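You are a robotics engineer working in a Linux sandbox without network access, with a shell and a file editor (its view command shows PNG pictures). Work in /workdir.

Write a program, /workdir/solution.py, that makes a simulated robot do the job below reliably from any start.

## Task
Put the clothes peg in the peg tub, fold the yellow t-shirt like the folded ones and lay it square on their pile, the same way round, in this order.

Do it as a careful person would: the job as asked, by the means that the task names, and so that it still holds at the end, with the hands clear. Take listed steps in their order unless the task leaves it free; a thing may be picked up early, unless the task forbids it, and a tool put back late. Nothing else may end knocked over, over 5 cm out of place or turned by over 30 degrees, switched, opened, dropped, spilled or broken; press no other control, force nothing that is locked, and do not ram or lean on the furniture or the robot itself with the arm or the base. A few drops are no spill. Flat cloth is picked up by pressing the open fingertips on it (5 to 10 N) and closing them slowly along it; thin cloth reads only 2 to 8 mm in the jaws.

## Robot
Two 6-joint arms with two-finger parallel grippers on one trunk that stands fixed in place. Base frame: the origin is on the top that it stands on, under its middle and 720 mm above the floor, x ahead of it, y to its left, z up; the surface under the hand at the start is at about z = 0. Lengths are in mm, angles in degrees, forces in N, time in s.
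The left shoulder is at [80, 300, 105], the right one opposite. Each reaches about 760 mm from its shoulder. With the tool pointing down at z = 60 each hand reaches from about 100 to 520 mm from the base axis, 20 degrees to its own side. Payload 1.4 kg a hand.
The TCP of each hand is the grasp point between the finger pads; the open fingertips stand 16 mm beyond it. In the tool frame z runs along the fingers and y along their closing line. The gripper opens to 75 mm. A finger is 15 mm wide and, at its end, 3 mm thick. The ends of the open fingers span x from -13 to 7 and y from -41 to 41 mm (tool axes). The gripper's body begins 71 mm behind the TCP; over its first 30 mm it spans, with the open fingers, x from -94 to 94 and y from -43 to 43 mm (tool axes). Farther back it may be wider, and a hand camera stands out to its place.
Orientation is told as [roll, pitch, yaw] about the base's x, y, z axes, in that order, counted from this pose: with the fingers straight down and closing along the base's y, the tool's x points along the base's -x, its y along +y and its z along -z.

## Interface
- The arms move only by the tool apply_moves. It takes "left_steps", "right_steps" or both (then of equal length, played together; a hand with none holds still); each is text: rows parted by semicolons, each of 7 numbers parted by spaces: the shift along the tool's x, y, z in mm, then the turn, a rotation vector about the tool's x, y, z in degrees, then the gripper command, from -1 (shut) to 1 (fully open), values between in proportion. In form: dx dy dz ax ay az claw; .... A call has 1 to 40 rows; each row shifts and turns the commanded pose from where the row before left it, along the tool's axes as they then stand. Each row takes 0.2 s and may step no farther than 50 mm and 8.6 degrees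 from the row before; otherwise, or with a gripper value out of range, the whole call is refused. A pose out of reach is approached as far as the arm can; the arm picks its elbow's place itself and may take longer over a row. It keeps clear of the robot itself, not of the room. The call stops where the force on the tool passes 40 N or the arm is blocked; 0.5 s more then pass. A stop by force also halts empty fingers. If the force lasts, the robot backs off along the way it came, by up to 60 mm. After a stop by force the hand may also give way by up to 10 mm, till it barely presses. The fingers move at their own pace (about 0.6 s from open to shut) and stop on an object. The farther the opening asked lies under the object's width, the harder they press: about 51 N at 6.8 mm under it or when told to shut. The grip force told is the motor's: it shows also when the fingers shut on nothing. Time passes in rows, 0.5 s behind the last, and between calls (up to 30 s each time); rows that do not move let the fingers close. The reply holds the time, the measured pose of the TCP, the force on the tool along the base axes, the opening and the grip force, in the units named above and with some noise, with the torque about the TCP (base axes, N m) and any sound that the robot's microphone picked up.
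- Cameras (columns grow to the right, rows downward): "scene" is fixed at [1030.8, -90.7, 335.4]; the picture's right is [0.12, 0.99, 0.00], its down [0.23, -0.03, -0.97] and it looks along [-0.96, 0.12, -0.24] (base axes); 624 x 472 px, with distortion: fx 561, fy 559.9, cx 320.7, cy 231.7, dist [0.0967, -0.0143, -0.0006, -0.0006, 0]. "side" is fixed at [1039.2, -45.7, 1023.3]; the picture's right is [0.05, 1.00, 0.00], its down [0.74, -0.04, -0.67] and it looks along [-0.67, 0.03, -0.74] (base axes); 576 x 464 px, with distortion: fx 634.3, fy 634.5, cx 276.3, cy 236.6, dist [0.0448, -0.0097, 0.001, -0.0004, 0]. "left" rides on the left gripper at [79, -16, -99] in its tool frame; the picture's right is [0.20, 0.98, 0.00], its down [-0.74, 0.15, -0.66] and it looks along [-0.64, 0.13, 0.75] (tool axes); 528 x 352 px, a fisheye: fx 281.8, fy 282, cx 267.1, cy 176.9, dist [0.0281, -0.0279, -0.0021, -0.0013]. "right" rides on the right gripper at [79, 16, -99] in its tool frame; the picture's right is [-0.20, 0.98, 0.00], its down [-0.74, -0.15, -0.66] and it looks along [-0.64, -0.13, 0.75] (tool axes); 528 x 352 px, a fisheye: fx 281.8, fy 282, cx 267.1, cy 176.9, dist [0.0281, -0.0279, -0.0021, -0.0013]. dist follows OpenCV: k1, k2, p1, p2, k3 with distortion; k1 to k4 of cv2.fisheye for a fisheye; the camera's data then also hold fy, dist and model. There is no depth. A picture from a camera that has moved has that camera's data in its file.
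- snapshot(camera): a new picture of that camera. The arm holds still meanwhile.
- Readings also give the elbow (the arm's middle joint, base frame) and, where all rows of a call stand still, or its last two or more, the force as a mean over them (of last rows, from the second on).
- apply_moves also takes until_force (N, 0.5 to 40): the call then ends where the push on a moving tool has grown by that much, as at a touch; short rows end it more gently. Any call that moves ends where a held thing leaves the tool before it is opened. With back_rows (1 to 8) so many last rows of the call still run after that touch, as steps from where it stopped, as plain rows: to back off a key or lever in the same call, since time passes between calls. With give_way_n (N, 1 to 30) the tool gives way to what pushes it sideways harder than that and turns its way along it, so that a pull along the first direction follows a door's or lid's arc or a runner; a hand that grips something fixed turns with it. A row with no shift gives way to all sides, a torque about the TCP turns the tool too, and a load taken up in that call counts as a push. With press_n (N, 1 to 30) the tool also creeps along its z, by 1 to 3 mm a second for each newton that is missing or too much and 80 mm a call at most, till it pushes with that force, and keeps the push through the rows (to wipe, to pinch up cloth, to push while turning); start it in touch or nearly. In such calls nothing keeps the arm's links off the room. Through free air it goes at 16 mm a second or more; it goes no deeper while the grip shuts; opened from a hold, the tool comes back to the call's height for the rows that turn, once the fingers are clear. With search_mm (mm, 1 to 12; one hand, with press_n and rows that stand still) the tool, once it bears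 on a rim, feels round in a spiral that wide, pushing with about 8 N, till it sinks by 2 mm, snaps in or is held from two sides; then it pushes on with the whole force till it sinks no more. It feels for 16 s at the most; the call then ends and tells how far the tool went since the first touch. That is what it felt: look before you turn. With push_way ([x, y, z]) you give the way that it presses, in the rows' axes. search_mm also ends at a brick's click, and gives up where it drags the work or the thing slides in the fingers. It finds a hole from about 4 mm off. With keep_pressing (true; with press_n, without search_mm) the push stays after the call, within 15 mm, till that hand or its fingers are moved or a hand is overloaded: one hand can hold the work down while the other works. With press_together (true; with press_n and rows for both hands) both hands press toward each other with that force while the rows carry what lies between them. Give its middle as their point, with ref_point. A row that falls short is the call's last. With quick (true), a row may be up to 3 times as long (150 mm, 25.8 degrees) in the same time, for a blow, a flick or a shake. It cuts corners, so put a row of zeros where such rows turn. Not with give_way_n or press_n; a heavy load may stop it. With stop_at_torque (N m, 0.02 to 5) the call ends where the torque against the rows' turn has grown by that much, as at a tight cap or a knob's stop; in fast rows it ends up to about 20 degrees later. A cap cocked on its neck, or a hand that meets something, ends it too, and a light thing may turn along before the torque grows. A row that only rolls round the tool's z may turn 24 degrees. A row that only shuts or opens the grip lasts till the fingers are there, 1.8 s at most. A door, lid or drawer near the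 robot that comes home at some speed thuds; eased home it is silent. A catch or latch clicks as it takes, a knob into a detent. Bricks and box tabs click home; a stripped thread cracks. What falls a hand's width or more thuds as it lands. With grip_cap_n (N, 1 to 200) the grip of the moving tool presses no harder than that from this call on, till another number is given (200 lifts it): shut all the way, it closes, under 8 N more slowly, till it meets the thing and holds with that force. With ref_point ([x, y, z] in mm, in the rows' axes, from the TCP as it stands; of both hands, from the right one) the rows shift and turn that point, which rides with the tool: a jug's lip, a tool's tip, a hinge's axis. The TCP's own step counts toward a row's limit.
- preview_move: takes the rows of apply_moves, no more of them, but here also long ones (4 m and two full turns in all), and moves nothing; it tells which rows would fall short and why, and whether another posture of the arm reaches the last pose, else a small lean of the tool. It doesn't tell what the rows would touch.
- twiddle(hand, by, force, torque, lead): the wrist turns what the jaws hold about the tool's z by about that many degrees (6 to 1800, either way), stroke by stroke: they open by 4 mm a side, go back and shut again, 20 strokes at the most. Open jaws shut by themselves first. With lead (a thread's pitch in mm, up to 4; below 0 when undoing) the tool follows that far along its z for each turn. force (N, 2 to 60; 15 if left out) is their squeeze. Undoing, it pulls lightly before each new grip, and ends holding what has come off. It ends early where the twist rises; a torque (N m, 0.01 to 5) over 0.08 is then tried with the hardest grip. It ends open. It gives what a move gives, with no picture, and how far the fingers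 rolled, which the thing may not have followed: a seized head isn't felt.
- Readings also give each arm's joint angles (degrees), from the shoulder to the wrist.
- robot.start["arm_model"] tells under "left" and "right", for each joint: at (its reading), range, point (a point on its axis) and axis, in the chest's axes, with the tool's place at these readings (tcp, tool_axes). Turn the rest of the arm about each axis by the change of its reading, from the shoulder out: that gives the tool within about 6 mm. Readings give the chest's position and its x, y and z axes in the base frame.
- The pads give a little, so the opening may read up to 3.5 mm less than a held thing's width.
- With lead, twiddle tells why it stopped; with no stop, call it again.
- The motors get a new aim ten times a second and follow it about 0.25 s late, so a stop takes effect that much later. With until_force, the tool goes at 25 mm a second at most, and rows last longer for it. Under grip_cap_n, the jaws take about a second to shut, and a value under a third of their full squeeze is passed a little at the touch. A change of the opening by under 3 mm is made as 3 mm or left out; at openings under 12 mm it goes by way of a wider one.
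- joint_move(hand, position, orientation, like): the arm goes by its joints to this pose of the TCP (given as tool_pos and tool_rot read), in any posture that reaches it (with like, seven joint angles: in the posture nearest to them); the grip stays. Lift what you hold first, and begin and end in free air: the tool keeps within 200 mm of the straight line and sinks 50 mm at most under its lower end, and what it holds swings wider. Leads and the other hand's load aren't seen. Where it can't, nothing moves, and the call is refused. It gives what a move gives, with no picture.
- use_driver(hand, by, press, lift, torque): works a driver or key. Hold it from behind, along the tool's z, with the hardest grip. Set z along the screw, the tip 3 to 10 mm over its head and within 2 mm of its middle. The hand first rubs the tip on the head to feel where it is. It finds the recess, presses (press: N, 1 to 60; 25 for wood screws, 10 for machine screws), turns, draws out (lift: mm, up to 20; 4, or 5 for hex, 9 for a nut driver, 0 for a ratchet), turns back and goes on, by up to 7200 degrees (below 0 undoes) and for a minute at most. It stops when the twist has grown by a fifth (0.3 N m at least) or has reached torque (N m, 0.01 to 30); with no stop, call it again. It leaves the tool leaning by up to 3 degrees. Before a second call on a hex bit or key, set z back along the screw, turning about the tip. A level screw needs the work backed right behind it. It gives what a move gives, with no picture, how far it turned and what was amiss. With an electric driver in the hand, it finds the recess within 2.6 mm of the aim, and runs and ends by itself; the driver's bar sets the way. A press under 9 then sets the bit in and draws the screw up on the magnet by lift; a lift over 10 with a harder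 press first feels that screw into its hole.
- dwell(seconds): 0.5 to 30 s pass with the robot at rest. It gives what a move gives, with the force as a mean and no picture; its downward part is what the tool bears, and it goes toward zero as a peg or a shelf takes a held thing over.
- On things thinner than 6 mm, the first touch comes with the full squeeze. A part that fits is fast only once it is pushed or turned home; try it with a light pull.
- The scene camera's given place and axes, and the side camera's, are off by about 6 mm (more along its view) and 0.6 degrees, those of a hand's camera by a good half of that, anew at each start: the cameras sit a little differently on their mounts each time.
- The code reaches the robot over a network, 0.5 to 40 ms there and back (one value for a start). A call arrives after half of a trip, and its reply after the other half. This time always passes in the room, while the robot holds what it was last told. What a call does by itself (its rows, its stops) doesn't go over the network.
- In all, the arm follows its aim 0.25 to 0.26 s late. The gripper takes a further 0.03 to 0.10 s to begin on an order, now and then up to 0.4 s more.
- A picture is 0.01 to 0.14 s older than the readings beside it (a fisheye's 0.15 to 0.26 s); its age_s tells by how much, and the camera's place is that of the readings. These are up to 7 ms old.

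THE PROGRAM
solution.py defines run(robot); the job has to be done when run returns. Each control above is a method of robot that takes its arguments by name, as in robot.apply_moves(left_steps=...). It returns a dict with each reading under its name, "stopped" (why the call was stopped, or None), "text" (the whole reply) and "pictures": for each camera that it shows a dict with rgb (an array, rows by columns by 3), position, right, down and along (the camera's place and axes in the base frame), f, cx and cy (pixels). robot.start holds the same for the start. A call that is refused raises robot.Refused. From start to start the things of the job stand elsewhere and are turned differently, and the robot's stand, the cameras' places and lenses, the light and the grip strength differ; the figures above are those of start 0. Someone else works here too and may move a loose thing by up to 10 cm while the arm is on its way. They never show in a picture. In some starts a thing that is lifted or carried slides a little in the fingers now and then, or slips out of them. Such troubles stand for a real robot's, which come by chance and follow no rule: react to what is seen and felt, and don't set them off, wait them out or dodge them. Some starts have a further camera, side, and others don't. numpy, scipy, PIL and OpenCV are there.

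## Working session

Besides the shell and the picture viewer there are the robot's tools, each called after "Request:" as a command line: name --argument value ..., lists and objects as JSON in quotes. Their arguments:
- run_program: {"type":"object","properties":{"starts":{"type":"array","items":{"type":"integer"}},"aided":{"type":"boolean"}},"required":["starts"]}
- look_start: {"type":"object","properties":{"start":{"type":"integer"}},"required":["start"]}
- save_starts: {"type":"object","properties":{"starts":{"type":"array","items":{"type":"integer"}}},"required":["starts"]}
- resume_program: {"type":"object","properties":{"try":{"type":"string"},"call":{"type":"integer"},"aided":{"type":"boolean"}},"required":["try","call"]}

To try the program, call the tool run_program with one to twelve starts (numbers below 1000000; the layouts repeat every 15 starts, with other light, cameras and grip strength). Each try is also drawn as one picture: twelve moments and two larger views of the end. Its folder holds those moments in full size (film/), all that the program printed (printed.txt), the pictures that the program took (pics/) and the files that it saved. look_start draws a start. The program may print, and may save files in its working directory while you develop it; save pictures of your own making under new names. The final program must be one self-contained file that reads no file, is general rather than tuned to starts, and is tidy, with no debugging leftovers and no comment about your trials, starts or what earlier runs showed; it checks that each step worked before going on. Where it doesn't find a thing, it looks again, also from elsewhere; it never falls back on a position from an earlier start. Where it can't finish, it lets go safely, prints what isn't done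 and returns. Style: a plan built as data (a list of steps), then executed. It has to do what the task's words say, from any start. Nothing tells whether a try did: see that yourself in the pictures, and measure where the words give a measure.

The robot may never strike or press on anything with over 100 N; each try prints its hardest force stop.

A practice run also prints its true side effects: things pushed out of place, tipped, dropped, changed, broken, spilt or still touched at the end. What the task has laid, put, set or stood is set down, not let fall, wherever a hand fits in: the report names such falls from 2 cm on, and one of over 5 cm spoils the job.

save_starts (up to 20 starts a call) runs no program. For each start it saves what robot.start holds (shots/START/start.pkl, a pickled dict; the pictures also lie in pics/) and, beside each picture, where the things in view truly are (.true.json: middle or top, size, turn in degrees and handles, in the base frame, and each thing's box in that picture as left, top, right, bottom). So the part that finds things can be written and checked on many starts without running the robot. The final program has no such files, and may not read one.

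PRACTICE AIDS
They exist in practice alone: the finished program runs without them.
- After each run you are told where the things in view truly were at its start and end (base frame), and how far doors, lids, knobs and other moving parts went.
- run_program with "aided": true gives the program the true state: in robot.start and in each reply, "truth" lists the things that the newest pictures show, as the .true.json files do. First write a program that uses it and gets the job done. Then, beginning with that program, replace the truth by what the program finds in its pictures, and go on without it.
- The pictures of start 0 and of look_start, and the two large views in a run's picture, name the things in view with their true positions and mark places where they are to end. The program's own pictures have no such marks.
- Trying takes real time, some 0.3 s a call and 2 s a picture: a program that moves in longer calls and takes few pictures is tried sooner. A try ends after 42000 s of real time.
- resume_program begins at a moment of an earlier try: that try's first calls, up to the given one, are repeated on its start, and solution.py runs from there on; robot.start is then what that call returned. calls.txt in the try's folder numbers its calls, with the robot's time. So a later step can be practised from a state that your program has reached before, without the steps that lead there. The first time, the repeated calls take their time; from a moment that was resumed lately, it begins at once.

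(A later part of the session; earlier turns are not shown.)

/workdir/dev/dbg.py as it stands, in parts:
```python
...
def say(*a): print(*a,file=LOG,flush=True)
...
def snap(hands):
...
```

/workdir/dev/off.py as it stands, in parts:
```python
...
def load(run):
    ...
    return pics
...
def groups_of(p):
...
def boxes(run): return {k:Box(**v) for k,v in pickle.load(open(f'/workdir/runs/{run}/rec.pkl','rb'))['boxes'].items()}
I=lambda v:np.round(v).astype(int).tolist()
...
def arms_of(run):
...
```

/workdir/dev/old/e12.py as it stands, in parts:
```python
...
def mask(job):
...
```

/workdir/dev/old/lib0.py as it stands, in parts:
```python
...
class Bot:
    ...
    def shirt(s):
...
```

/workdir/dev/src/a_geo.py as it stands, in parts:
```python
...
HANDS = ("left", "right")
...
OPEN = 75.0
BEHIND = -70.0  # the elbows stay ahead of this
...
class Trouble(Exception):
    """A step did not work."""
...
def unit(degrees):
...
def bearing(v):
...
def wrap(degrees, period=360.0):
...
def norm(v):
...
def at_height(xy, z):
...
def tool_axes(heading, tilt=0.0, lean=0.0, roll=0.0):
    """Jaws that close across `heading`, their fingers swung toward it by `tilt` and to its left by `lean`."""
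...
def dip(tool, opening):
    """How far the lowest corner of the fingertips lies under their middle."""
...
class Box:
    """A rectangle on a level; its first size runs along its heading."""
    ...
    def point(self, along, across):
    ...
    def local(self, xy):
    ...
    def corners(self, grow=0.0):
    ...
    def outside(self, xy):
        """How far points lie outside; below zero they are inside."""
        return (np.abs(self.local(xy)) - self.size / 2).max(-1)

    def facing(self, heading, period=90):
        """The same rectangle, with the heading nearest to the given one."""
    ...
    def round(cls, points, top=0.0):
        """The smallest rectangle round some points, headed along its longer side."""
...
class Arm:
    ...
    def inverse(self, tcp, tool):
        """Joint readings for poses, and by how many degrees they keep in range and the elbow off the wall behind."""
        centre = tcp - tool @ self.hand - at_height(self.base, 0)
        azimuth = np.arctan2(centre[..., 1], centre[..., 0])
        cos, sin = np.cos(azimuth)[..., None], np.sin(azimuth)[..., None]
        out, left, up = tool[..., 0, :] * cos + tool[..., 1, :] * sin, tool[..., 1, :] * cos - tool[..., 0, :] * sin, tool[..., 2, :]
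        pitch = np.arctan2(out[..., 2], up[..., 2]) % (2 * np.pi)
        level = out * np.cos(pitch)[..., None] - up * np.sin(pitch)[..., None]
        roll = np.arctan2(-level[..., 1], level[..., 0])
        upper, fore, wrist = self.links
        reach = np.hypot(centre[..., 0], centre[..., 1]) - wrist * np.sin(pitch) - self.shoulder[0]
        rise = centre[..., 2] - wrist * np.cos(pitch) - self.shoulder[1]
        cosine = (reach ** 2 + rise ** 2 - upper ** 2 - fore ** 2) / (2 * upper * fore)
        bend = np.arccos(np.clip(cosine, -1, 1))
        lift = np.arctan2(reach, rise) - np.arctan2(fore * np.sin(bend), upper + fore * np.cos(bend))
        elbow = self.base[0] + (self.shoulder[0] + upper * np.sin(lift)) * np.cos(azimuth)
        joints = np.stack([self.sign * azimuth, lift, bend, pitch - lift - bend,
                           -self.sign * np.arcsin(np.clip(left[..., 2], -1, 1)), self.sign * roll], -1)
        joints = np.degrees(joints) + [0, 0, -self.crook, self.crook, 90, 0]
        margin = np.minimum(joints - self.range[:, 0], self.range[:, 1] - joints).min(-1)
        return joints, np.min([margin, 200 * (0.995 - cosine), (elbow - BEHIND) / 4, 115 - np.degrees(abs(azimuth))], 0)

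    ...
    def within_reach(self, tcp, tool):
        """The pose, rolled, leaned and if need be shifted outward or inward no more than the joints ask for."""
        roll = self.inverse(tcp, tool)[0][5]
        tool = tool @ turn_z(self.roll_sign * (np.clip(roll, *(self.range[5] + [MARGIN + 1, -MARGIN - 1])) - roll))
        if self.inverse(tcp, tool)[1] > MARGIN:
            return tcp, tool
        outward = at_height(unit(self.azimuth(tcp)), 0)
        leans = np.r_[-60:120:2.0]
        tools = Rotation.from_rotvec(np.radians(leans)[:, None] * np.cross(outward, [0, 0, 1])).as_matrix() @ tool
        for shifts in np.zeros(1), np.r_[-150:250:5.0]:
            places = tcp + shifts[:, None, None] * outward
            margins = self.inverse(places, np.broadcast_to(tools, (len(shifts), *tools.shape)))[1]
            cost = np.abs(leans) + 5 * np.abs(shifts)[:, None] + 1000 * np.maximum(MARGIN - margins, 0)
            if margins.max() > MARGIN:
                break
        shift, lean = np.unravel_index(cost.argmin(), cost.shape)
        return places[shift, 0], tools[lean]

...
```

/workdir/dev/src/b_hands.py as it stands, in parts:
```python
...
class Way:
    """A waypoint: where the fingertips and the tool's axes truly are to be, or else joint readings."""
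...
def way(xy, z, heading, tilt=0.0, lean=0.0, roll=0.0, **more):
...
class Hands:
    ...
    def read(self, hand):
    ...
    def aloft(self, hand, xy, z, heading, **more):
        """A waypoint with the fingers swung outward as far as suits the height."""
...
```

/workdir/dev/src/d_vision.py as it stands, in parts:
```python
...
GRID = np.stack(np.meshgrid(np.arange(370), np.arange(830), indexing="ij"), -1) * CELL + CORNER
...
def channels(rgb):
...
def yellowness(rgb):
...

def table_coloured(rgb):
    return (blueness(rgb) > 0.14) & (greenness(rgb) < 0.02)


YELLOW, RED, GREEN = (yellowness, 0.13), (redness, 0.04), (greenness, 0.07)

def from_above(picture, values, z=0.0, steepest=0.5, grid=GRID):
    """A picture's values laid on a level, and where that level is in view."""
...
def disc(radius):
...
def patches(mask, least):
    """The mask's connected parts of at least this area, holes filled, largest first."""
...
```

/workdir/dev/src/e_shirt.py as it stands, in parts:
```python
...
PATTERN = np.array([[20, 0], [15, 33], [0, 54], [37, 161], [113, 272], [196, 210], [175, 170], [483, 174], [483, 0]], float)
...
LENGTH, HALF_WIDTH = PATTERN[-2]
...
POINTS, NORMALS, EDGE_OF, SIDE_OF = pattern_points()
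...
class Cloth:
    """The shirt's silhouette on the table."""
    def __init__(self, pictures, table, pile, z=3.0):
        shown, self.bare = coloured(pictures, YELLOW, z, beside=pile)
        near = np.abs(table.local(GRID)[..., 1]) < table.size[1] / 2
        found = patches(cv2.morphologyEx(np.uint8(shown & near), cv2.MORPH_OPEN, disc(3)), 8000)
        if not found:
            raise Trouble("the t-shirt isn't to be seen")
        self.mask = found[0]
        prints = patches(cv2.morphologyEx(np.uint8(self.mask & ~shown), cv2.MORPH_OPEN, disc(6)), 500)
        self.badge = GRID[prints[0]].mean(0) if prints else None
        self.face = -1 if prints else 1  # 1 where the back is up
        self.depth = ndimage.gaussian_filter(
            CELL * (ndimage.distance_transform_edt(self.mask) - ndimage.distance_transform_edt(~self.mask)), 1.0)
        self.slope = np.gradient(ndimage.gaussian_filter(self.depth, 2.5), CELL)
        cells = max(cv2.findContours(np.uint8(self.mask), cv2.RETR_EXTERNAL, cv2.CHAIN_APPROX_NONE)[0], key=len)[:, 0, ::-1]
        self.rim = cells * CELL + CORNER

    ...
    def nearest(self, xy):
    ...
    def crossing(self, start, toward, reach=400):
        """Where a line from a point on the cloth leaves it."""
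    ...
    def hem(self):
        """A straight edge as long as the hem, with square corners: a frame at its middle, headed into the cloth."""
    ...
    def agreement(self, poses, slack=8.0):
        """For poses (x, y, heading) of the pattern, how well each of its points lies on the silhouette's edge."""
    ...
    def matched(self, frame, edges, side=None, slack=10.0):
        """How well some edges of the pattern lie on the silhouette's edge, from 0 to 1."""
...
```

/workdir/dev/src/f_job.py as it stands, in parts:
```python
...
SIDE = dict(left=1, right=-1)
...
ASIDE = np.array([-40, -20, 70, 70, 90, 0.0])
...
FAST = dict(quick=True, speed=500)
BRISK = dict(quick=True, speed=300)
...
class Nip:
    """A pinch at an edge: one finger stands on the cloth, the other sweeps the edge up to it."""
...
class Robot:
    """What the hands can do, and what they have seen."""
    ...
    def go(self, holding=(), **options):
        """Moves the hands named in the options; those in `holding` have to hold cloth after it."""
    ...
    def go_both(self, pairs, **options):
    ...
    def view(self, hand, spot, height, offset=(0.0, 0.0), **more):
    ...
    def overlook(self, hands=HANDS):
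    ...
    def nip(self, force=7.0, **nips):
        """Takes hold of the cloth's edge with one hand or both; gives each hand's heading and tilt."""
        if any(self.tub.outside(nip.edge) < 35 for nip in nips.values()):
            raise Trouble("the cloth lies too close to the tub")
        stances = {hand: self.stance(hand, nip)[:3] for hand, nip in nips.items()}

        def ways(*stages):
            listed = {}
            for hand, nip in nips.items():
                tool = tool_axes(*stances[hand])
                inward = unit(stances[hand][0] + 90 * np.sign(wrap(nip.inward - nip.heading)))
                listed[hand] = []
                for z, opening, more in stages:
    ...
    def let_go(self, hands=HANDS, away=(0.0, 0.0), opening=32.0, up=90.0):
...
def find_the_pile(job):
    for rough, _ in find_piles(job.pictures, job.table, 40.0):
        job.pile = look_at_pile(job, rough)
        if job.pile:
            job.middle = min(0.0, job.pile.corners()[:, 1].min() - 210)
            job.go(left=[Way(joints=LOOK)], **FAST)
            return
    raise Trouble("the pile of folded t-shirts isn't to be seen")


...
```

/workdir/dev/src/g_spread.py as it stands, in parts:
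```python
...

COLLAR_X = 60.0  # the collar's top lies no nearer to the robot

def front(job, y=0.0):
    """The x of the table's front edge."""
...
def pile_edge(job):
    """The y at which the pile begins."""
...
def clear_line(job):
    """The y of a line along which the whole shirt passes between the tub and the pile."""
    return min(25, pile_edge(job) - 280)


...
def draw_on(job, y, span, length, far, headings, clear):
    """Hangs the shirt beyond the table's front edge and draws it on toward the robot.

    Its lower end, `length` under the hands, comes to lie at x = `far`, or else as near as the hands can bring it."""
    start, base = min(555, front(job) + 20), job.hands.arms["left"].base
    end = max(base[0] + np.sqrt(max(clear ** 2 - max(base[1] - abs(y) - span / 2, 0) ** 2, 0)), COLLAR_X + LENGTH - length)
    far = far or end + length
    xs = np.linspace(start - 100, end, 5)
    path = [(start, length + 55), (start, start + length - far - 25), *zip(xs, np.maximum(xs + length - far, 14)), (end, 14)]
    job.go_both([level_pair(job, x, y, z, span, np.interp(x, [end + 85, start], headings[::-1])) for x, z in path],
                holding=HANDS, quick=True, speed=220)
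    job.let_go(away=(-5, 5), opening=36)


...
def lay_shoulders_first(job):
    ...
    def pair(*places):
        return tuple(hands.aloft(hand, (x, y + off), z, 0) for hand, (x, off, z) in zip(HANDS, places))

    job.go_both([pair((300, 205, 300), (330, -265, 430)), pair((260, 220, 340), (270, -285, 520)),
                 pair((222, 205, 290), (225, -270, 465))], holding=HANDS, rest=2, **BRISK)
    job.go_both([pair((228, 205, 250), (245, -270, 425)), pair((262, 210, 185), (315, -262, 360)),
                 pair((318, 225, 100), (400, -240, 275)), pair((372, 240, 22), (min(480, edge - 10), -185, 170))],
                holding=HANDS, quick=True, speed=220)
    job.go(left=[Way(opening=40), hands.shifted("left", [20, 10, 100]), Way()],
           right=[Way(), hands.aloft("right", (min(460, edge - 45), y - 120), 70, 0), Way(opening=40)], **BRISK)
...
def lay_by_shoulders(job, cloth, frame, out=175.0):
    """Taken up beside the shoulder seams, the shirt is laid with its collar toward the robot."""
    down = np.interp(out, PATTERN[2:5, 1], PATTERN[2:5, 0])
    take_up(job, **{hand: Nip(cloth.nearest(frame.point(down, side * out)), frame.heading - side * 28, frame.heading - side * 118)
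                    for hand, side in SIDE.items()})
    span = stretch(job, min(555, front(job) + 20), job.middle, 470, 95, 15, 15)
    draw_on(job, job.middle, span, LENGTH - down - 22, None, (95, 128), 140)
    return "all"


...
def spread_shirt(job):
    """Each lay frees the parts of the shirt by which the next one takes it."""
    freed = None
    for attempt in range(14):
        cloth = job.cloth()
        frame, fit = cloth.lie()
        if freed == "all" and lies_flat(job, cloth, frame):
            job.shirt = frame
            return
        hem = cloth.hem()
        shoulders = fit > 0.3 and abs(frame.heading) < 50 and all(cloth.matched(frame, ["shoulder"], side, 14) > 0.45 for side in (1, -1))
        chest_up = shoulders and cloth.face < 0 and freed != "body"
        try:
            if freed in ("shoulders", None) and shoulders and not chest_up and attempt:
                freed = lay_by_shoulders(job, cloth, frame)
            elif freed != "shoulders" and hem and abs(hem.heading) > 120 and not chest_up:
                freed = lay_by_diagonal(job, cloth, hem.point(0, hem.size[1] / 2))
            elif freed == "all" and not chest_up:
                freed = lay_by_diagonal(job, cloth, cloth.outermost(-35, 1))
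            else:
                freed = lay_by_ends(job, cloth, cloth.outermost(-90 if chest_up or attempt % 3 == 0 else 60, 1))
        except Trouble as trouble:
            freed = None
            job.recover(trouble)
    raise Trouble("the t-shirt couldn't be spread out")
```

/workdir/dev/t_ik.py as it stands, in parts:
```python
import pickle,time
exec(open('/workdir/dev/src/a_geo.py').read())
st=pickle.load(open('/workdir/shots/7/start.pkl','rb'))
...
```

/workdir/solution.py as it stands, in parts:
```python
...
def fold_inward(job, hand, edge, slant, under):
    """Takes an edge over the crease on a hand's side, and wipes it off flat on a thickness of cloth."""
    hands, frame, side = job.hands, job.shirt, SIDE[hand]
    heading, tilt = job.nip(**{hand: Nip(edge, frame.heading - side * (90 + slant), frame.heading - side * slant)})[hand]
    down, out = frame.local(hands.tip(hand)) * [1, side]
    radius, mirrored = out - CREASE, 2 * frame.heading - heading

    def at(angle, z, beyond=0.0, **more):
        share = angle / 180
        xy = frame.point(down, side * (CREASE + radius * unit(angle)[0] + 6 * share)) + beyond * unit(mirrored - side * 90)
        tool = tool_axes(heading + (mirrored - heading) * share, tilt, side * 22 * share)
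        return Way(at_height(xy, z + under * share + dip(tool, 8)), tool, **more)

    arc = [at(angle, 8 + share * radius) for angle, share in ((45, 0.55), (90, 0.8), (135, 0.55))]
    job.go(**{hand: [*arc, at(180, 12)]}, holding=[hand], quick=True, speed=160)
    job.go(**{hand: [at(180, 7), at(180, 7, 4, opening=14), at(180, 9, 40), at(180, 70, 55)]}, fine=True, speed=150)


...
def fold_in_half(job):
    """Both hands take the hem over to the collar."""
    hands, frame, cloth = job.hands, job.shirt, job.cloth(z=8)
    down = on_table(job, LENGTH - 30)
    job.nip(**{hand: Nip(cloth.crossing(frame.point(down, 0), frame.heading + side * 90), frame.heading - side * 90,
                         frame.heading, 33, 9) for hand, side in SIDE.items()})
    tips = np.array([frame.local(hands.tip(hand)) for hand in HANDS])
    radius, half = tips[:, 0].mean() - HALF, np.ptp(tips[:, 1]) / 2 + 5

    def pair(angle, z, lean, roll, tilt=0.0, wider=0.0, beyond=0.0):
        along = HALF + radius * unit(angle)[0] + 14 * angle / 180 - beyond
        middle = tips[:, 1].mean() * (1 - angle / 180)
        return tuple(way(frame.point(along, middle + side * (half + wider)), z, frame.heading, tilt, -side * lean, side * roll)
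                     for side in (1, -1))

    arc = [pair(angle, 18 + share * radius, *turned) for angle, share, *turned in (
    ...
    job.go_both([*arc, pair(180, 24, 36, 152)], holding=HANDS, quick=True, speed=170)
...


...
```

View /workdir/view/a.png

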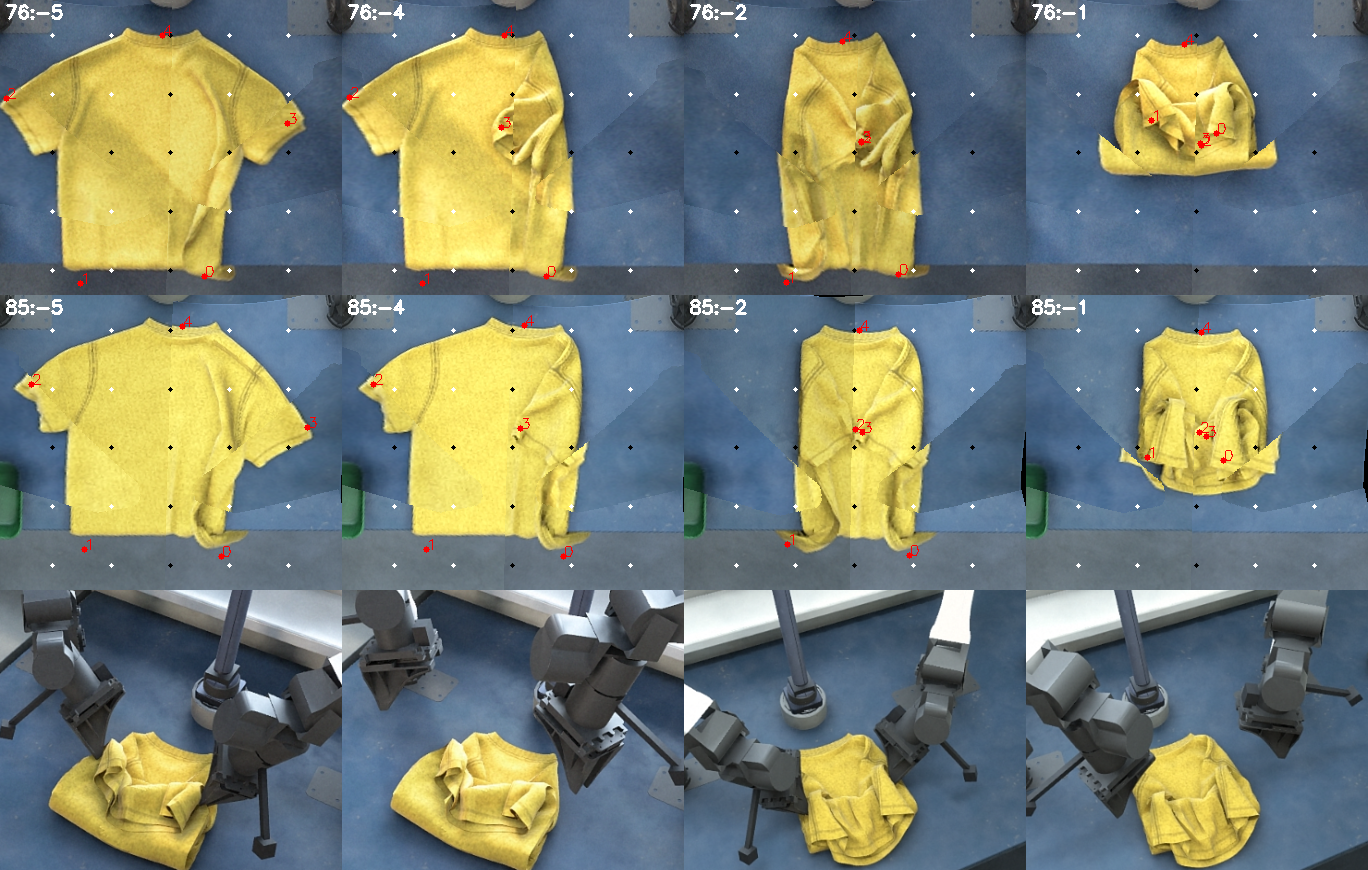

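```bash
cd /workdir; python3 - <<'E'
import re
def sub(f,a,b,n=1):
    s=open(f).read(); assert s.count(a)>=1,(f,a); open(f,'w').write(s.replace(a,b) if n==0 else s.replace(a,b,n))
sub('dev/src/d_vision.py','''def table_coloured(rgb):''','''def whiteness(rgb):
    """The darkest channel, as a share of the yellow cloth's brightest."""
    yellow = rgb[yellowness(rgb) > 0.2]
    return channels(rgb).min(0) / (np.median(yellow[:, 0]) if len(yellow) else 255)


def table_coloured(rgb):''')
sub('dev/src/d_vision.py','''YELLOW, RED, GREEN = (yellowness, 0.13), (redness, 0.04), (greenness, 0.07)''','''YELLOW, RED, GREEN, WHITE = (yellowness, 0.13), (redness, 0.04), (greenness, 0.07), (whiteness, 0.75)''')
E
cat > dev/t_star.py <<'E'
exec(open('/workdir/dev/off.py').read())
ims=[]
for d in sorted(glob.glob('/workdir/runs/04[01]_start*')):
    d=os.path.basename(d); P=load(d); B=boxes(d); out=[]
    for k,g in enumerate([g for g in groups_of(P)[8:] if len(g)==2 and {p.hand for p in g}=={'left','right'}]):
        try: c=Cloth(g,B['table'],B['pile'])
        except Trouble: continue
        best=0
        for p in g:
            v,seen=from_above(p,np.dstack([whiteness(p.rgb),yellowness(p.rgb)]),3)
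            m=seen&(c.depth>6)&(v[...,0]>0.75)&(v[...,1]<0.06)
            best=max(best,m.sum()*4)
        out.append(f"{best}{'*' if c.face<0 else ''}")
    print(d,' '.join(out))
E
python3 dev/t_star.py
```

```text
040_start60 0 0 1796* 16 0 12 0 0
040_start61 24 1484* 1636* 0 516* 0 0 304* 0*
040_start62 0 0 892* 0 0 0 0 0
040_start64 0 0 0 0 0 0 0 0
040_start66 0 0 904* 0 28* 0 0 0
040_start67 40 376* 0 996* 0 0 0 0 0 0
040_start69 60 0 848* 0 0 0 0 0*
040_start70 124 508 1364* 40 1936* 1840* 52 0
040_start72 52 0 4 28 0 8 0 836*
040_start74 52 384* 0 0 0 0 0 0 0
041_start75 0 0 1260* 248* 4292* 320 952* 756*
041_start76 0 0 0 0 0 0 0 16 0 0
041_start77 0 0 0 0 0 0 420* 0
041_start81 0 932* 0 0 0 0 0 0 0 0 0 0
041_start82 92 592* 0 0 0 0 0 0 0
041_start85 48 76* 0 0 0 0 0 0 0 0
041_start87 92 0 0 0 0 0 0
041_start89 44 308* 0 0 0 0 0 0
```

```bash
cd /workdir; cat > dev/t_star.py <<'E'
exec(open('/workdir/dev/off.py').read())
ims=[]
for d in sorted(glob.glob('/workdir/runs/04[01]_start*')):
    d=os.path.basename(d); P=load(d); B=boxes(d); out=[]
    for k,g in enumerate([g for g in groups_of(P)[8:] if len(g)==2 and {p.hand for p in g}=={'left','right'}]):
        try: c=Cloth(g,B['table'],B['pile'])
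        except Trouble: continue
        blue=c.bare&c.mask; a=patches(cv2.morphologyEx(np.uint8(blue),cv2.MORPH_CLOSE,disc(6)),1); a=a[0].sum()*4 if a else 0
        out.append(f"{a}{'*' if c.face<0 else ''}")
        if d in('041_start75','040_start70') and k in(2,4): ims+=[p.rgb[...,::-1] for p in g]
    print(d,' '.join(out))
cv2.imwrite('/workdir/view/a.png',cv2.resize(np.vstack([np.hstack(ims[:4]),np.hstack(ims[4:])]),None,fx=.62,fy=.62,interpolation=cv2.INTER_AREA))
E
python3 dev/t_star.py
```

```text
040_start60 0 0 4104* 0 0 0 0 0
040_start61 0 4012* 3744* 0 2284* 0 4 4* 0*
040_start62 0 0 3784* 0 0 0 0 0
040_start64 0 20 0 0 0 0 0 0
040_start66 0 4 3604* 0 1100* 0 0 0
040_start67 0 1572* 0 3480* 0 0 0 0 0 0
040_start69 288 0 3560* 0 0 0 0 980*
040_start70 0 104 0* 0 0* 4* 0 0
040_start72 0 0 0 0 0 0 0 3720*
040_start74 0 1644* 0 0 0 0 0 0 0
041_start75 0 0 0* 4* 0* 0 0* 0*
041_start76 0 0 0 0 0 0 0 0 0 0
041_start77 0 0 0 0 0 0 1608* 0
041_start81 0 4208* 0 0 0 12 12 0 0 0 0 0
041_start82 0 1824* 0 0 16 0 0 0 0
041_start85 0 1704* 0 0 0 0 0 0 0 4
041_start87 0 0 0 0 0 0 0
041_start89 0 1508* 0 0 0 0 0 0
```

View /workdir/view/a.png

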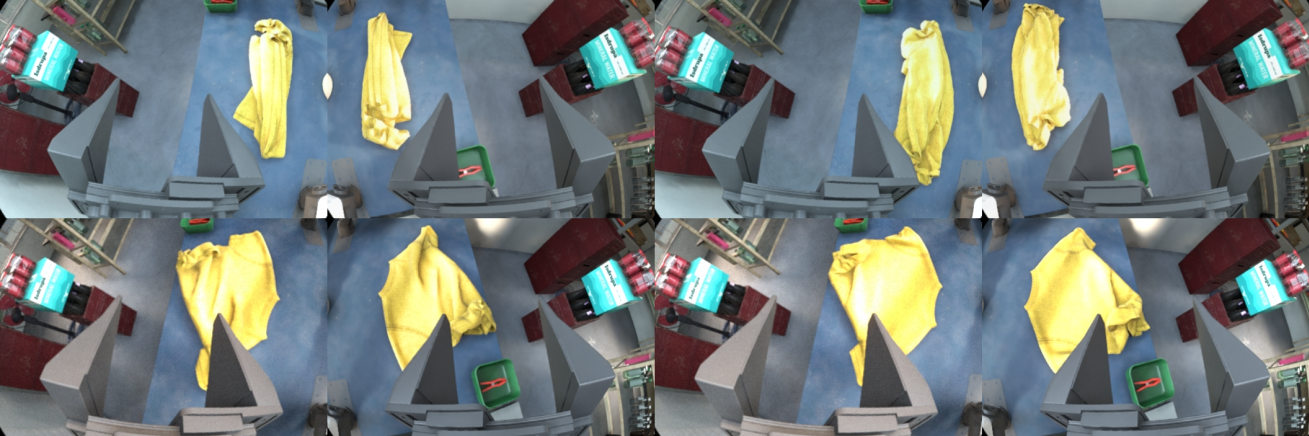

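```bash
cd /workdir; cat > dev/sub.py <<'E'
def sub(f,a,b):
    f='/workdir/dev/src/'+f; s=open(f).read(); assert s.count(a)==1,(f,s.count(a),a); open(f,'w').write(s.replace(a,b))
def cut(f,start,end,b):
    f='/workdir/dev/src/'+f; s=open(f).read(); i=s.index(start); j=s.index(end,i+1) if end else len(s); open(f,'w').write(s[:i]+b+s[j:])
E
python3 - <<'E'
exec(open('/workdir/dev/sub.py').read())
cut('d_vision.py','def whiteness','def table_coloured','')
sub('d_vision.py','YELLOW, RED, GREEN, WHITE = (yellowness, 0.13), (redness, 0.04), (greenness, 0.07), (whiteness, 0.75)','YELLOW, RED, GREEN = (yellowness, 0.13), (redness, 0.04), (greenness, 0.07)')
sub('e_shirt.py','patches(cv2.morphologyEx(np.uint8(self.mask & ~shown), cv2.MORPH_OPEN, disc(6)), 500)','patches(cv2.morphologyEx(np.uint8(self.mask & self.bare), cv2.MORPH_CLOSE, disc(6)), 1200)')
sub('a_geo.py','''        return joints, np.min([margin, 200 * (0.995 - cosine), (elbow - BEHIND) / 4, 115 - np.degrees(abs(azimuth))], 0)''',
'''        return joints, np.min([margin, 200 * (0.995 - cosine), (elbow - BEHIND) / 4, 115 - np.degrees(abs(azimuth)),
                               (np.hypot(centre[..., 0], centre[..., 1]) - 45) / 4], 0)''')
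sub('a_geo.py','leans = np.r_[-60:120:2.0]','leans = np.r_[-60:61:2.0]')
sub('f_job.py','''            job.middle = min(0.0, job.pile.corners()[:, 1].min() - 210)
''','''            job.middle = next((y for y in np.r_[0:-200:-10.0] if job.pile.outside(POINTS + [90, y]).min() > 20), -200.0)
''')
sub('f_job.py','''        if any(self.tub.outside(nip.edge) < 35 for nip in nips.values()):
            raise Trouble("the cloth lies too close to the tub")
''','''        if any(min(self.tub.outside(nip.edge), self.pile.outside(nip.edge) + 10) < 35 for nip in nips.values()):
            raise Trouble("the cloth lies too close to the tub or the pile")
''')
sub('g_spread.py','COLLAR_X = 60.0','COLLAR_X = 50.0')
sub('g_spread.py','pile_edge(job) - 280','pile_edge(job) - 305')
sub('g_spread.py','''    end = max(base[0] + np.sqrt(max(clear ** 2 - max(base[1] - abs(y) - span / 2, 0) ** 2, 0)), COLLAR_X + LENGTH - length)
''','''    aside = min(abs(base[1] - span / 2 - side * y) for side in (1, -1))
    end = max(base[0] + np.sqrt(max(clear ** 2 - aside ** 2, 0)), COLLAR_X + LENGTH - length)
''')
sub('g_spread.py','(95, 128), 140)','(95, 128), 125)')
sub('g_spread.py','''        return tuple(hands.aloft(hand, (x, y + off), z, 0) for hand, (x, off, z) in zip(HANDS, places))

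    job.go_both([pair((300, 205, 300), (330, -265, 430)), pair((260, 220, 340), (270, -285, 520)),
                 pair((222, 205, 290), (225, -270, 465))], holding=HANDS, rest=2, **BRISK)
    job.go_both([pair((228, 205, 250), (245, -270, 425)), pair((262, 210, 185), (315, -262, 360)),
                 pair((318, 225, 100), (400, -240, 275)), pair((372, 240, 22), (min(480, edge - 10), -185, 170))],
                holding=HANDS, quick=True, speed=220)
''','''        return tuple(hands.aloft(hand, (x, y + off), z, 0) for hand, (x, off, z) in zip(HANDS, places))

    job.go_both([pair((320, 205, 300), (340, -265, 430)), pair((290, 220, 340), (310, -285, 520)),
                 pair((258, 205, 290), (282, -270, 465))], holding=HANDS, rest=2, **BRISK)
    job.go_both([pair((250, 205, 250), (285, -270, 425)), pair((280, 210, 185), (335, -262, 360)),
                 pair((332, 225, 100), (410, -240, 275)), pair((385, 240, 22), (min(490, edge - 10), -185, 170))],
                holding=HANDS, quick=True, speed=220)
''')
sub('g_spread.py','''        shoulders = fit > 0.3 and abs(frame.heading) < 50 and all(cloth.matched(frame, ["shoulder"], side, 14) > 0.45 for side in (1, -1))
''','''        worse, better = sorted(cloth.matched(frame, ["shoulder"], side, 14) for side in (1, -1))
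        shoulders = fit > 0.28 and abs(frame.heading) < 50 and (better > 0.6 if freed == "shoulders" else worse > 0.5)
''')
E
cat > dev/src/h_fold.py <<'E'


# ---------------------------------------------------------------- folding

CREASE = 100.0  # from the shirt's middle line to the creases along it
HALF = 240.0  # from the collar's top to the crease across it


def table_end(job):
    """How far the table reaches down the shirt."""
    frame = job.shirt
    return (front(job, frame.middle[1]) - frame.middle[0]) / unit(frame.heading)[0]


def follow(job, z=3.0):
    """Looks at the shirt, and shifts its frame to where the collar now lies."""
    cloth, frame = job.cloth(z=z), job.shirt
    near = (POINTS[:, 0] < 20) & (np.abs(POINTS[:, 1]) < 75)
    shifts = np.stack(np.meshgrid(np.r_[-15:25:1.5], np.r_[-20:21:1.5], 0.0), -1).reshape(-1, 3)
    merit = cloth.agreement(np.r_[frame.middle, frame.heading] + shifts, 5)[:, near].mean(1)
    best = (merit - np.linalg.norm(shifts, axis=1) / 300).argmax()
    job.shirt = replace(frame, middle=frame.middle + shifts[best, :2])
    return cloth


def fold_inward(job, hand, edge, slant, goal, under):
    """Takes an edge over the crease on a hand's side, and wipes it off flat on a thickness of cloth.

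    `goal` tells how far down the shirt the edge is to lie, and how far out from the middle line it lay."""
    hands, frame, side = job.hands, job.shirt, SIDE[hand]
    nip = Nip(edge, frame.heading - side * (90 + slant), frame.heading - side * slant)
    heading, tilt = job.nip(**{hand: nip})[hand]
    start = frame.local(hands.tip(hand)) * [1, side]
    held = goal + start - frame.local(edge) * [1, side]
    end, mirrored = np.array([held[0], 2 * CREASE + 6 - held[1]]), 2 * frame.heading - heading

    def at(angle, z, beyond=0.0, **more):
        share = angle / 180
        xy = frame.point(*(start + (end - start) * (1 - unit(angle)[0]) / 2) * [1, side]) + beyond * unit(mirrored - side * 90)
        tool = tool_axes(heading + (mirrored - heading) * share, tilt, side * 22 * share)
        return Way(at_height(xy, z + under * share + dip(tool, 8)), tool, **more)

    arc = [at(angle, 8 + share * (start - end)[1] / 2) for angle, share in ((45, 0.55), (90, 0.8), (135, 0.55))]
    job.go(**{hand: [*arc, at(180, 12)]}, holding=[hand], quick=True, speed=160)
    job.go(**{hand: [at(180, 7), at(180, 7, 4, opening=14), at(180, 9, 40), at(180, 70, 55)]}, fine=True, speed=150)


def fold_sleeve(job, hand):
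    cloth, frame, side = follow(job), job.shirt, [1, SIDE[hand]]
    edge = cloth.nearest(frame.point(*np.average(PATTERN[4:6], 0, (0.4, 0.6)) * side))
    fold_inward(job, hand, edge, 25, frame.local(edge) * side - [8, 0], 9)


def fold_side(job, hand):
    cloth, frame = follow(job), job.shirt
    down = min(LENGTH - 55, table_end(job) - 35)
    edge = cloth.crossing(frame.point(down, 0), frame.heading + SIDE[hand] * 90)
    fold_inward(job, hand, edge, 0, np.array([down + 4, abs(frame.local(edge)[1])]), 5)


def fold_sides(job):
    for hand in HANDS:
        fold_sleeve(job, hand)
        fold_side(job, hand)


def nip_creases(job, cloth, down):
    """Both hands take the folded sides; gives their places on the shirt."""
    frame = job.shirt
    job.nip(**{hand: Nip(cloth.crossing(frame.point(down, 0), frame.heading + side * 90), frame.heading - side * 90,
                         frame.heading, 33, 9) for hand, side in SIDE.items()})
    return np.array([frame.local(job.hands.tip(hand)) for hand in HANDS])


def fetch_hem(job):
    """Draws a hem that hangs over the table's edge up on to it, and folds its corners in."""
    cloth, frame = follow(job, 8), job.shirt
    over = LENGTH - table_end(job)
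    if over < 28:
        return
    tips = nip_creases(job, cloth, table_end(job) - 22)
    job.go_both([tuple(way(frame.point(tip[0] - back, tip[1] + side * 4), z, frame.heading, 12, -side * 10)
                       for tip, side in zip(tips, (1, -1)))
                 for back, z in ((5, 30), (over / 2, 45), (over + 25, 45), (over + 35, 28))], holding=HANDS, speed=150)
    job.let_go(away=(0, 25), opening=24)
    for hand, side in SIDE.items():
        cloth = job.cloth(z=6)
        down, out = (frame.local(cloth.rim) * [1, side]).T
        last = frame.local(cloth.crossing(frame.point(HALF, 0), frame.heading))[0]
        near = down > last - 70
        if out[near].max() > CREASE + 22:
            down = min(down[near][out[near].argmax()], last - 28)
            edge = cloth.crossing(frame.point(down, 0), frame.heading + side * 90)
            fold_inward(job, hand, edge, 0, frame.local(edge) * [1, side], 6)


def fold_in_half(job):
    """Both hands take the hem over to the collar."""
    cloth, frame = follow(job, 8), job.shirt
    last = min(frame.local(cloth.crossing(frame.point(HALF, out), frame.heading))[0] for out in (-60, 60))
    if last > table_end(job) - 8:
        last = max(last, min(LENGTH, table_end(job) + 28))
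    tips = nip_creases(job, cloth, min(last - 28, table_end(job) - 16))
    down = tips[:, 0].mean()
    radius, half = LENGTH - HALF - (last - down), np.ptp(tips[:, 1]) / 2 + 8

    def pair(angle, z, lean, roll, tilt=0.0, wider=0.0, beyond=0.0):
        along = HALF + radius * unit(angle)[0] + 12 * angle / 180 - beyond
        middle = tips[:, 1].mean() * (1 - angle / 180)
        return tuple(way(frame.point(along, middle + side * (half + wider)), z, frame.heading, tilt, -side * lean, side * roll)
                     for side in (1, -1))

    arc = [pair(angle, 18 + share * radius, *turned) for angle, share, *turned in (
        (10, 0.12, 22, 8, 28), (50, 0.66, 42, 50, 25), (95, 0.88, 42, 95, 15), (130, 0.66, 40, 122, 5), (160, 0.28, 38, 143))]
    job.go_both([*arc, pair(180, 24, 36, 152)], holding=HANDS, quick=True, speed=170)
    job.go_both([(Way(opening=20),) * 2, pair(180, 24, 34, 150, 0, 35), pair(180, 70, 30, 140, 0, 45),
                 pair(180, 150, 15, 110, 10, 60, -40)], speed=200)
E
cat > dev/src/i_pile.py <<'E'


# ---------------------------------------------------------------- on to the pile

PACK_HEIGHT = 14.0


def find_pack(job):
    cloth = job.cloth(z=PACK_HEIGHT)
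    return cloth, Box.round(GRID[cv2.morphologyEx(np.uint8(cloth.mask), cv2.MORPH_OPEN, disc(12)) > 0], PACK_HEIGHT).facing(0)


def approach(job):
    """The bearing along which the folded shirt slides on to the pile clear of the arm's base, and where it sets out."""
    pile, base = job.pile, job.hands.arms["left"].base
    y = min(110, pile_edge(job) - 190)

    def cost(toward):
        line = pile.middle - np.linspace(0, (pile.middle[1] - y) / unit(toward)[1], 30)[:, None] * unit(toward)
        gap = pile.outside(base + pile.middle - line).min()
        return (abs(wrap(toward - pile.heading - 90)) + 3 * max(62 - gap, 0)
                + max(line[-1, 0] - front(job) + 150, 0) + max(230 - line[-1, 0], 0))

    toward = min(np.r_[45:136.0], key=cost)
    return toward, pile.middle - (pile.middle[1] - y) / unit(toward)[1] * unit(toward)


def turn_over(job):
    """Turns the folded shirt over like a page, so that it lies chest up and headed like the pile."""
    hands, (cloth, pack) = job.hands, find_pack(job)
    goal = replace(pack, middle=approach(job)[1], heading=np.clip(job.pile.heading, -20, 10))
    width, hand = pack.size[1], "right"
    job.nip(**{hand: Nip(cloth.crossing(pack.middle, pack.heading - 90), pack.heading + 90, pack.heading, 34, PACK_HEIGHT)})

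    def at(across, z, lean, **more):
        return way(goal.point(0, across), z, goal.heading + 15, 15, lean, **more)

    first = (hands.tip(hand)[:2] + goal.point(0, -width)) / 2
    job.go(**{hand: [way(first, 70, pack.heading, 8, 25), at(-width + 25, 140, 20), at(-60, 140, 0), at(40, 75, -15),
                     at(width / 2 - 16, 30, -20)]}, holding=[hand], quick=True, speed=170)
    job.go(**{hand: [at(width / 2 - 14, 20, -20), at(width / 2 - 8, 20, -20, opening=18), at(width / 2 + 35, 19, -20),
                     at(width / 2 + 45, 90, -10)]}, fine=True, speed=150)


def lay_on_pile(job):
    """The left hand draws the folded shirt up on to the pile, by the point of its edge that leads on that way."""
    hands, pile, hand = job.hands, job.pile, "left"
    cloth, pack = find_pack(job)
    toward = bearing(pile.middle - pack.middle)
    edge = cloth.crossing(pack.middle, toward + pack.heading - pile.heading)
    job.go(right=[Way(joints=ASIDE)], **FAST)
    job.nip(**{hand: Nip(edge, pack.heading - 90, pack.heading, 34, PACK_HEIGHT)})
    start = hands.tip(hand)[:2]
    end = pile.point(*pack.local(start))
    left = norm(end - start)

    def at(to_go, z, beyond=0.0, **more):
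        xy = end + (start - end) * to_go / left + beyond * unit(pile.heading + 90)
        return way(xy, z, pile.heading, 0, -20, **more)

    top = pile.top
    path = [(left - 25, 40), (270, top + 45), (190, top + 55), (110, top + 40), (0, top + 24)]
    job.go(**{hand: [at(min(to_go, left - 25), z) for to_go, z in path]}, holding=[hand], speed=130)
    job.go(**{hand: [at(0, top + 18), at(0, top + 18, 5, opening=18), at(0, top + 19, 45), at(0, top + 90, 55)]}, fine=True, speed=150)
E
cat > dev/x1.py <<'E'

SNAP=('fold_in_half','fetch_hem','turn_over','lay_on_pile')
_lie=Cloth.lie; NL=[0]; MAXL=6
def lie(c):
    f,sc=_lie(c); NL[0]+=1; h=c.hem()
    m=[c.matched(f,e,sd,14) for e in (('shoulder',),('side',),('cuff','sleeve')) for sd in (1,-1)]
    say('fit',I(f.middle),round(f.heading),round(sc,2),'face',c.face,np.round(m,1),'hem',h and (I(h.middle),round(h.heading),round(h.size[1])))
    if NL[0]>MAXL and min(m)<0.35: raise SystemError('enough')
    return f,sc
Cloth.lie=lie
_rec=Robot.recover
def recover(job,t): say('RECOVER',t); _rec(job,t)
Robot.recover=recover
_fp=find_pack
def find_pack(job):
    c,p=_fp(job); say('pack',I(p.middle),round(p.heading),I(p.size),'fill',round(c.mask.sum()*4/p.size.prod(),2),'badge',c.badge is not None and I(p.local(c.badge))); return c,p
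def look(job):
    spot=at_height(job.pile.middle,job.pile.top)
    for off in ((0,0),(90,-150)): job.view('left',spot,330,off,opening=OPEN)
    job.overlook(); snap(job.hands)
E
cat > dev/t_appr.py <<'E'
exec(open('/workdir/dev/off.py').read())
L=[(222,584,101),(256,515,115),(237,533,70),(198,532,85),(244,624,60),(213,570,120),(315,529,81),(285,341,65),(264,559,65),(301,643,73),(177,630,87),(290,500,95),(208,552,111),(345,590,109),(323,239,94)]
class J: pass
for i,(x,y,yaw) in enumerate(L):
    j=J(); j.pile=Box(np.array([x,y],float),yaw-90,np.array([244.,215]),62); j.hands=J(); j.hands.arms=arms_of('041_start81'); f={1:490,7:490,14:490,10:440}.get(i,540)
    j.table=Box(np.array([(f-100)/2,200]),0,np.array([f+100,1200.]))
    t,p=approach(j); m=next((y for y in np.r_[0:-200:-10.0] if j.pile.outside(POINTS + [90, y]).min() > 20), -200.0)
    print(i,yaw,t,I(p),m,round(clear_line(j)))
E
python3 dev/t_appr.py
```

```text
0 101 101.0 [314, 110] 0.0 25
1 115 101.0 [335, 110] 0.0 25
2 70 109.0 [383, 110] 0.0 25
3 85 115.0 [395, 110] 0.0 25
4 60 102.0 [353, 110] 0.0 25
5 120 111.0 [390, 110] 0.0 25
6 81 81.0 [249, 110] 0.0 25
7 65 81.0 [231, 2] -40.0 -113
8 65 101.0 [351, 110] 0.0 25
9 73 86.0 [264, 110] 0.0 25
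10 87 102.0 [288, 110] 0.0 25
11 95 95.0 [324, 110] 0.0 25
12 111 111.0 [378, 110] 0.0 25
13 109 95.0 [387, 110] 0.0 25
14 94 93.0 [339, -67] -170.0 -182
```

```bash
cd /workdir; python3 - <<'E'
exec(open('/workdir/dev/sub.py').read())
sub('a_geo.py','''        return (np.abs(self.local(xy)) - self.size / 2).max(-1)
''','''        beyond = np.abs(self.local(xy)) - self.size / 2
        return np.linalg.norm(np.maximum(beyond, 0), axis=-1) + np.minimum(beyond.max(-1), 0)
''')
sub('h_fold.py','''def fold_in_half(job):
    """Both hands take the hem over to the collar."""
    cloth, frame = follow(job, 8), job.shirt
''','''def setting_out(job):
    """The place beside the pile from which the folded shirt slides on to it most squarely, clear of the arm's base."""
    pile, base = job.pile, job.hands.arms["left"].base

    def cost(start):
        gap = pile.outside(base + np.linspace(0, 1, 30)[:, None] * (pile.middle - start)).min()
        return abs(wrap(bearing(pile.middle - start) - pile.heading - 90)) + 2 * max(52 - gap, 0)

    return min((np.array([x, min(190, pile_edge(job) - 185)]) for x in np.r_[240:min(335, front(job) - 130):5]), key=cost)


def fold_in_half(job):
    """Both hands draw the shirt out by its hem, and take that over to the collar."""
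    cloth, frame = follow(job, 8), job.shirt
    crease = HALF + np.clip(setting_out(job)[0] - 20 - frame.point(HALF / 2, 0)[0], 50, 100)
''')
sub('h_fold.py','along = HALF + radius','along = crease + radius')
sub('h_fold.py','''(10, 0.12, 22, 8, 28), (50''','''(8, 0.1, 22, 8, 35), (50''')
sub('h_fold.py','''    job.go_both([*arc, pair(180, 24, 36, 152)], holding=HANDS, quick=True, speed=170)
''','''    job.go_both([pair(8, 35, 15, 4, 22, beyond=crease + radius - down - 15), arc[0]], holding=HANDS, speed=150)
    job.go_both([*arc[1:], pair(180, 24, 36, 152)], holding=HANDS, quick=True, speed=170)
''')
E
cat > dev/src/i_pile.py <<'E'


# ---------------------------------------------------------------- on to the pile

PACK_HEIGHT = 14.0
TRAIL = 190.0  # a dragged pack swings into line within about this distance


def find_pack(job, xy):
    """The folded shirt's silhouette and the rectangle round it."""
    picture = job.view("left" if xy[1] > -100 else "right", at_height(xy, 0), 400, opening=OPEN)
    cloth = Cloth([picture], job.table, job.pile, PACK_HEIGHT)
    return cloth, Box.round(GRID[cv2.morphologyEx(np.uint8(cloth.mask), cv2.MORPH_OPEN, disc(12)) > 0], PACK_HEIGHT).facing(0)


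def turn_over(job):
    """Turns the folded shirt over like a page, so that it lies chest up beside the pile."""
    job.go(right=[Way(joints=ASIDE)], **FAST)
    cloth, pack = find_pack(job, job.pack.middle)
    start, width, hand = setting_out(job), pack.size[1], "left" if pack.middle[1] > -100 else "right"
    heading = np.clip(bearing(start - pack.point(0, -width / 2)) - 90, -15, 10)
    goal = Box(pack.middle + (start - pack.middle)[1] / unit(heading)[0] * unit(heading + 90), heading, pack.size)
    edge = cloth.crossing(pack.middle, pack.heading - 90)
    turned, tilt = job.nip(**{hand: Nip(edge, pack.heading + 90, pack.heading, 34, PACK_HEIGHT)})[hand]
    first = goal.local(job.hands.tip(hand))[1]

    def at(across, z, lean, **more):
        xy = goal.point(0, across)
        return way(xy, z, heading, np.interp(job.hands.arms[hand].radius(xy), [400, 600], [10, 35]), lean, **more)

    lifted = at(min(first + 25, -1.5 * width + 60), 80, 25)
    job.go(**{hand: [lifted, at(-width + 10, 150, 15), at(-70, 140, 0), at(30, 80, -15), at(width / 2 - 16, 30, -25)]},
           holding=[hand], quick=True, speed=170)
    job.go(**{hand: [at(width / 2 - 14, 20, -25), at(width / 2 - 8, 20, -25, opening=18), at(width / 2 + 35, 19, -25),
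                     at(width / 2 + 45, 100, -10)]}, fine=True, speed=150)
    job.pack = goal


def lay_on_pile(job):
    """The left hand draws the folded shirt up on to the pile, by the point of its edge that makes it arrive square."""
    hands, pile, hand = job.hands, job.pile, "left"
    cloth, pack = find_pack(job, job.pack.middle)

    def askew(along):
        local = np.array([along, pack.size[1] / 2 - 18])
        path = pile.point(*local) - pack.point(*local)
        first, last = (wrap(box.heading + bearing(local) - bearing(path)) for box in (pack, pile))
        return abs(last - first * np.exp(-norm(path) / TRAIL))

    edge = cloth.crossing(pack.point(min(np.r_[-85:86:2.0], key=askew), 0), pack.heading + 90)
    job.nip(**{hand: Nip(edge, pack.heading - 90, pack.heading, 34, PACK_HEIGHT)})
    start = hands.tip(hand)[:2]
    end = pile.point(*pack.local(start))
    length = norm(end - start)

    def at(to_go, z, beyond=0.0, **more):
        xy = end + (start - end) * to_go / length + beyond * unit(pile.heading + 90)
        return way(xy, z, pile.heading, 0, -20, **more)

    top = pile.top
    path = (length - 20, 45), (min(length - 45, 270), top + 45), (190, top + 55), (110, top + 40), (0, top + 24)
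    job.go(**{hand: [at(*step) for step in path]}, holding=[hand], speed=130)
    job.go(**{hand: [at(0, top + 18), at(0, top + 18, 5, opening=18), at(0, top + 19, 45), at(0, top + 90, 55)]}, fine=True, speed=150)
E
cat >> dev/src/h_fold.py <<'E'
    job.pack = replace(frame, middle=frame.point(crease - HALF / 2, 0))
E
python3 - <<'E'
s=open('/workdir/dev/x1.py').read()
s=s.replace("def find_pack(job):\n    c,p=_fp(job)","def find_pack(job,xy):\n    c,p=_fp(job,xy)")
open('/workdir/dev/x1.py','w').write(s)
s=open('/workdir/dev/t_appr.py').read()
s=s.replace("t,p=approach(j);","p=setting_out(j); t=round(bearing(j.pile.middle-p));")
open('/workdir/dev/t_appr.py','w').write(s)
E
python3 dev/t_appr.py
```

```text
0 101 101 [300, 190] 0.0 25
1 115 102 [330, 181] 0.0 25
2 70 99 [290, 190] 0.0 25
3 85 110 [320, 190] 0.0 25
4 60 95 [285, 190] 0.0 25
5 120 107 [330, 190] 0.0 25
6 81 81 [260, 190] 0.0 25
7 65 82 [240, 7] -40.0 -113
8 65 92 [275, 190] 0.0 25
9 73 82 [240, 190] 0.0 25
10 87 106 [305, 190] 0.0 25
11 95 95 [315, 190] 0.0 25
12 111 109 [330, 190] 0.0 25
13 109 88 [330, 190] 0.0 25
14 94 91 [330, -62] -170.0 -182
```

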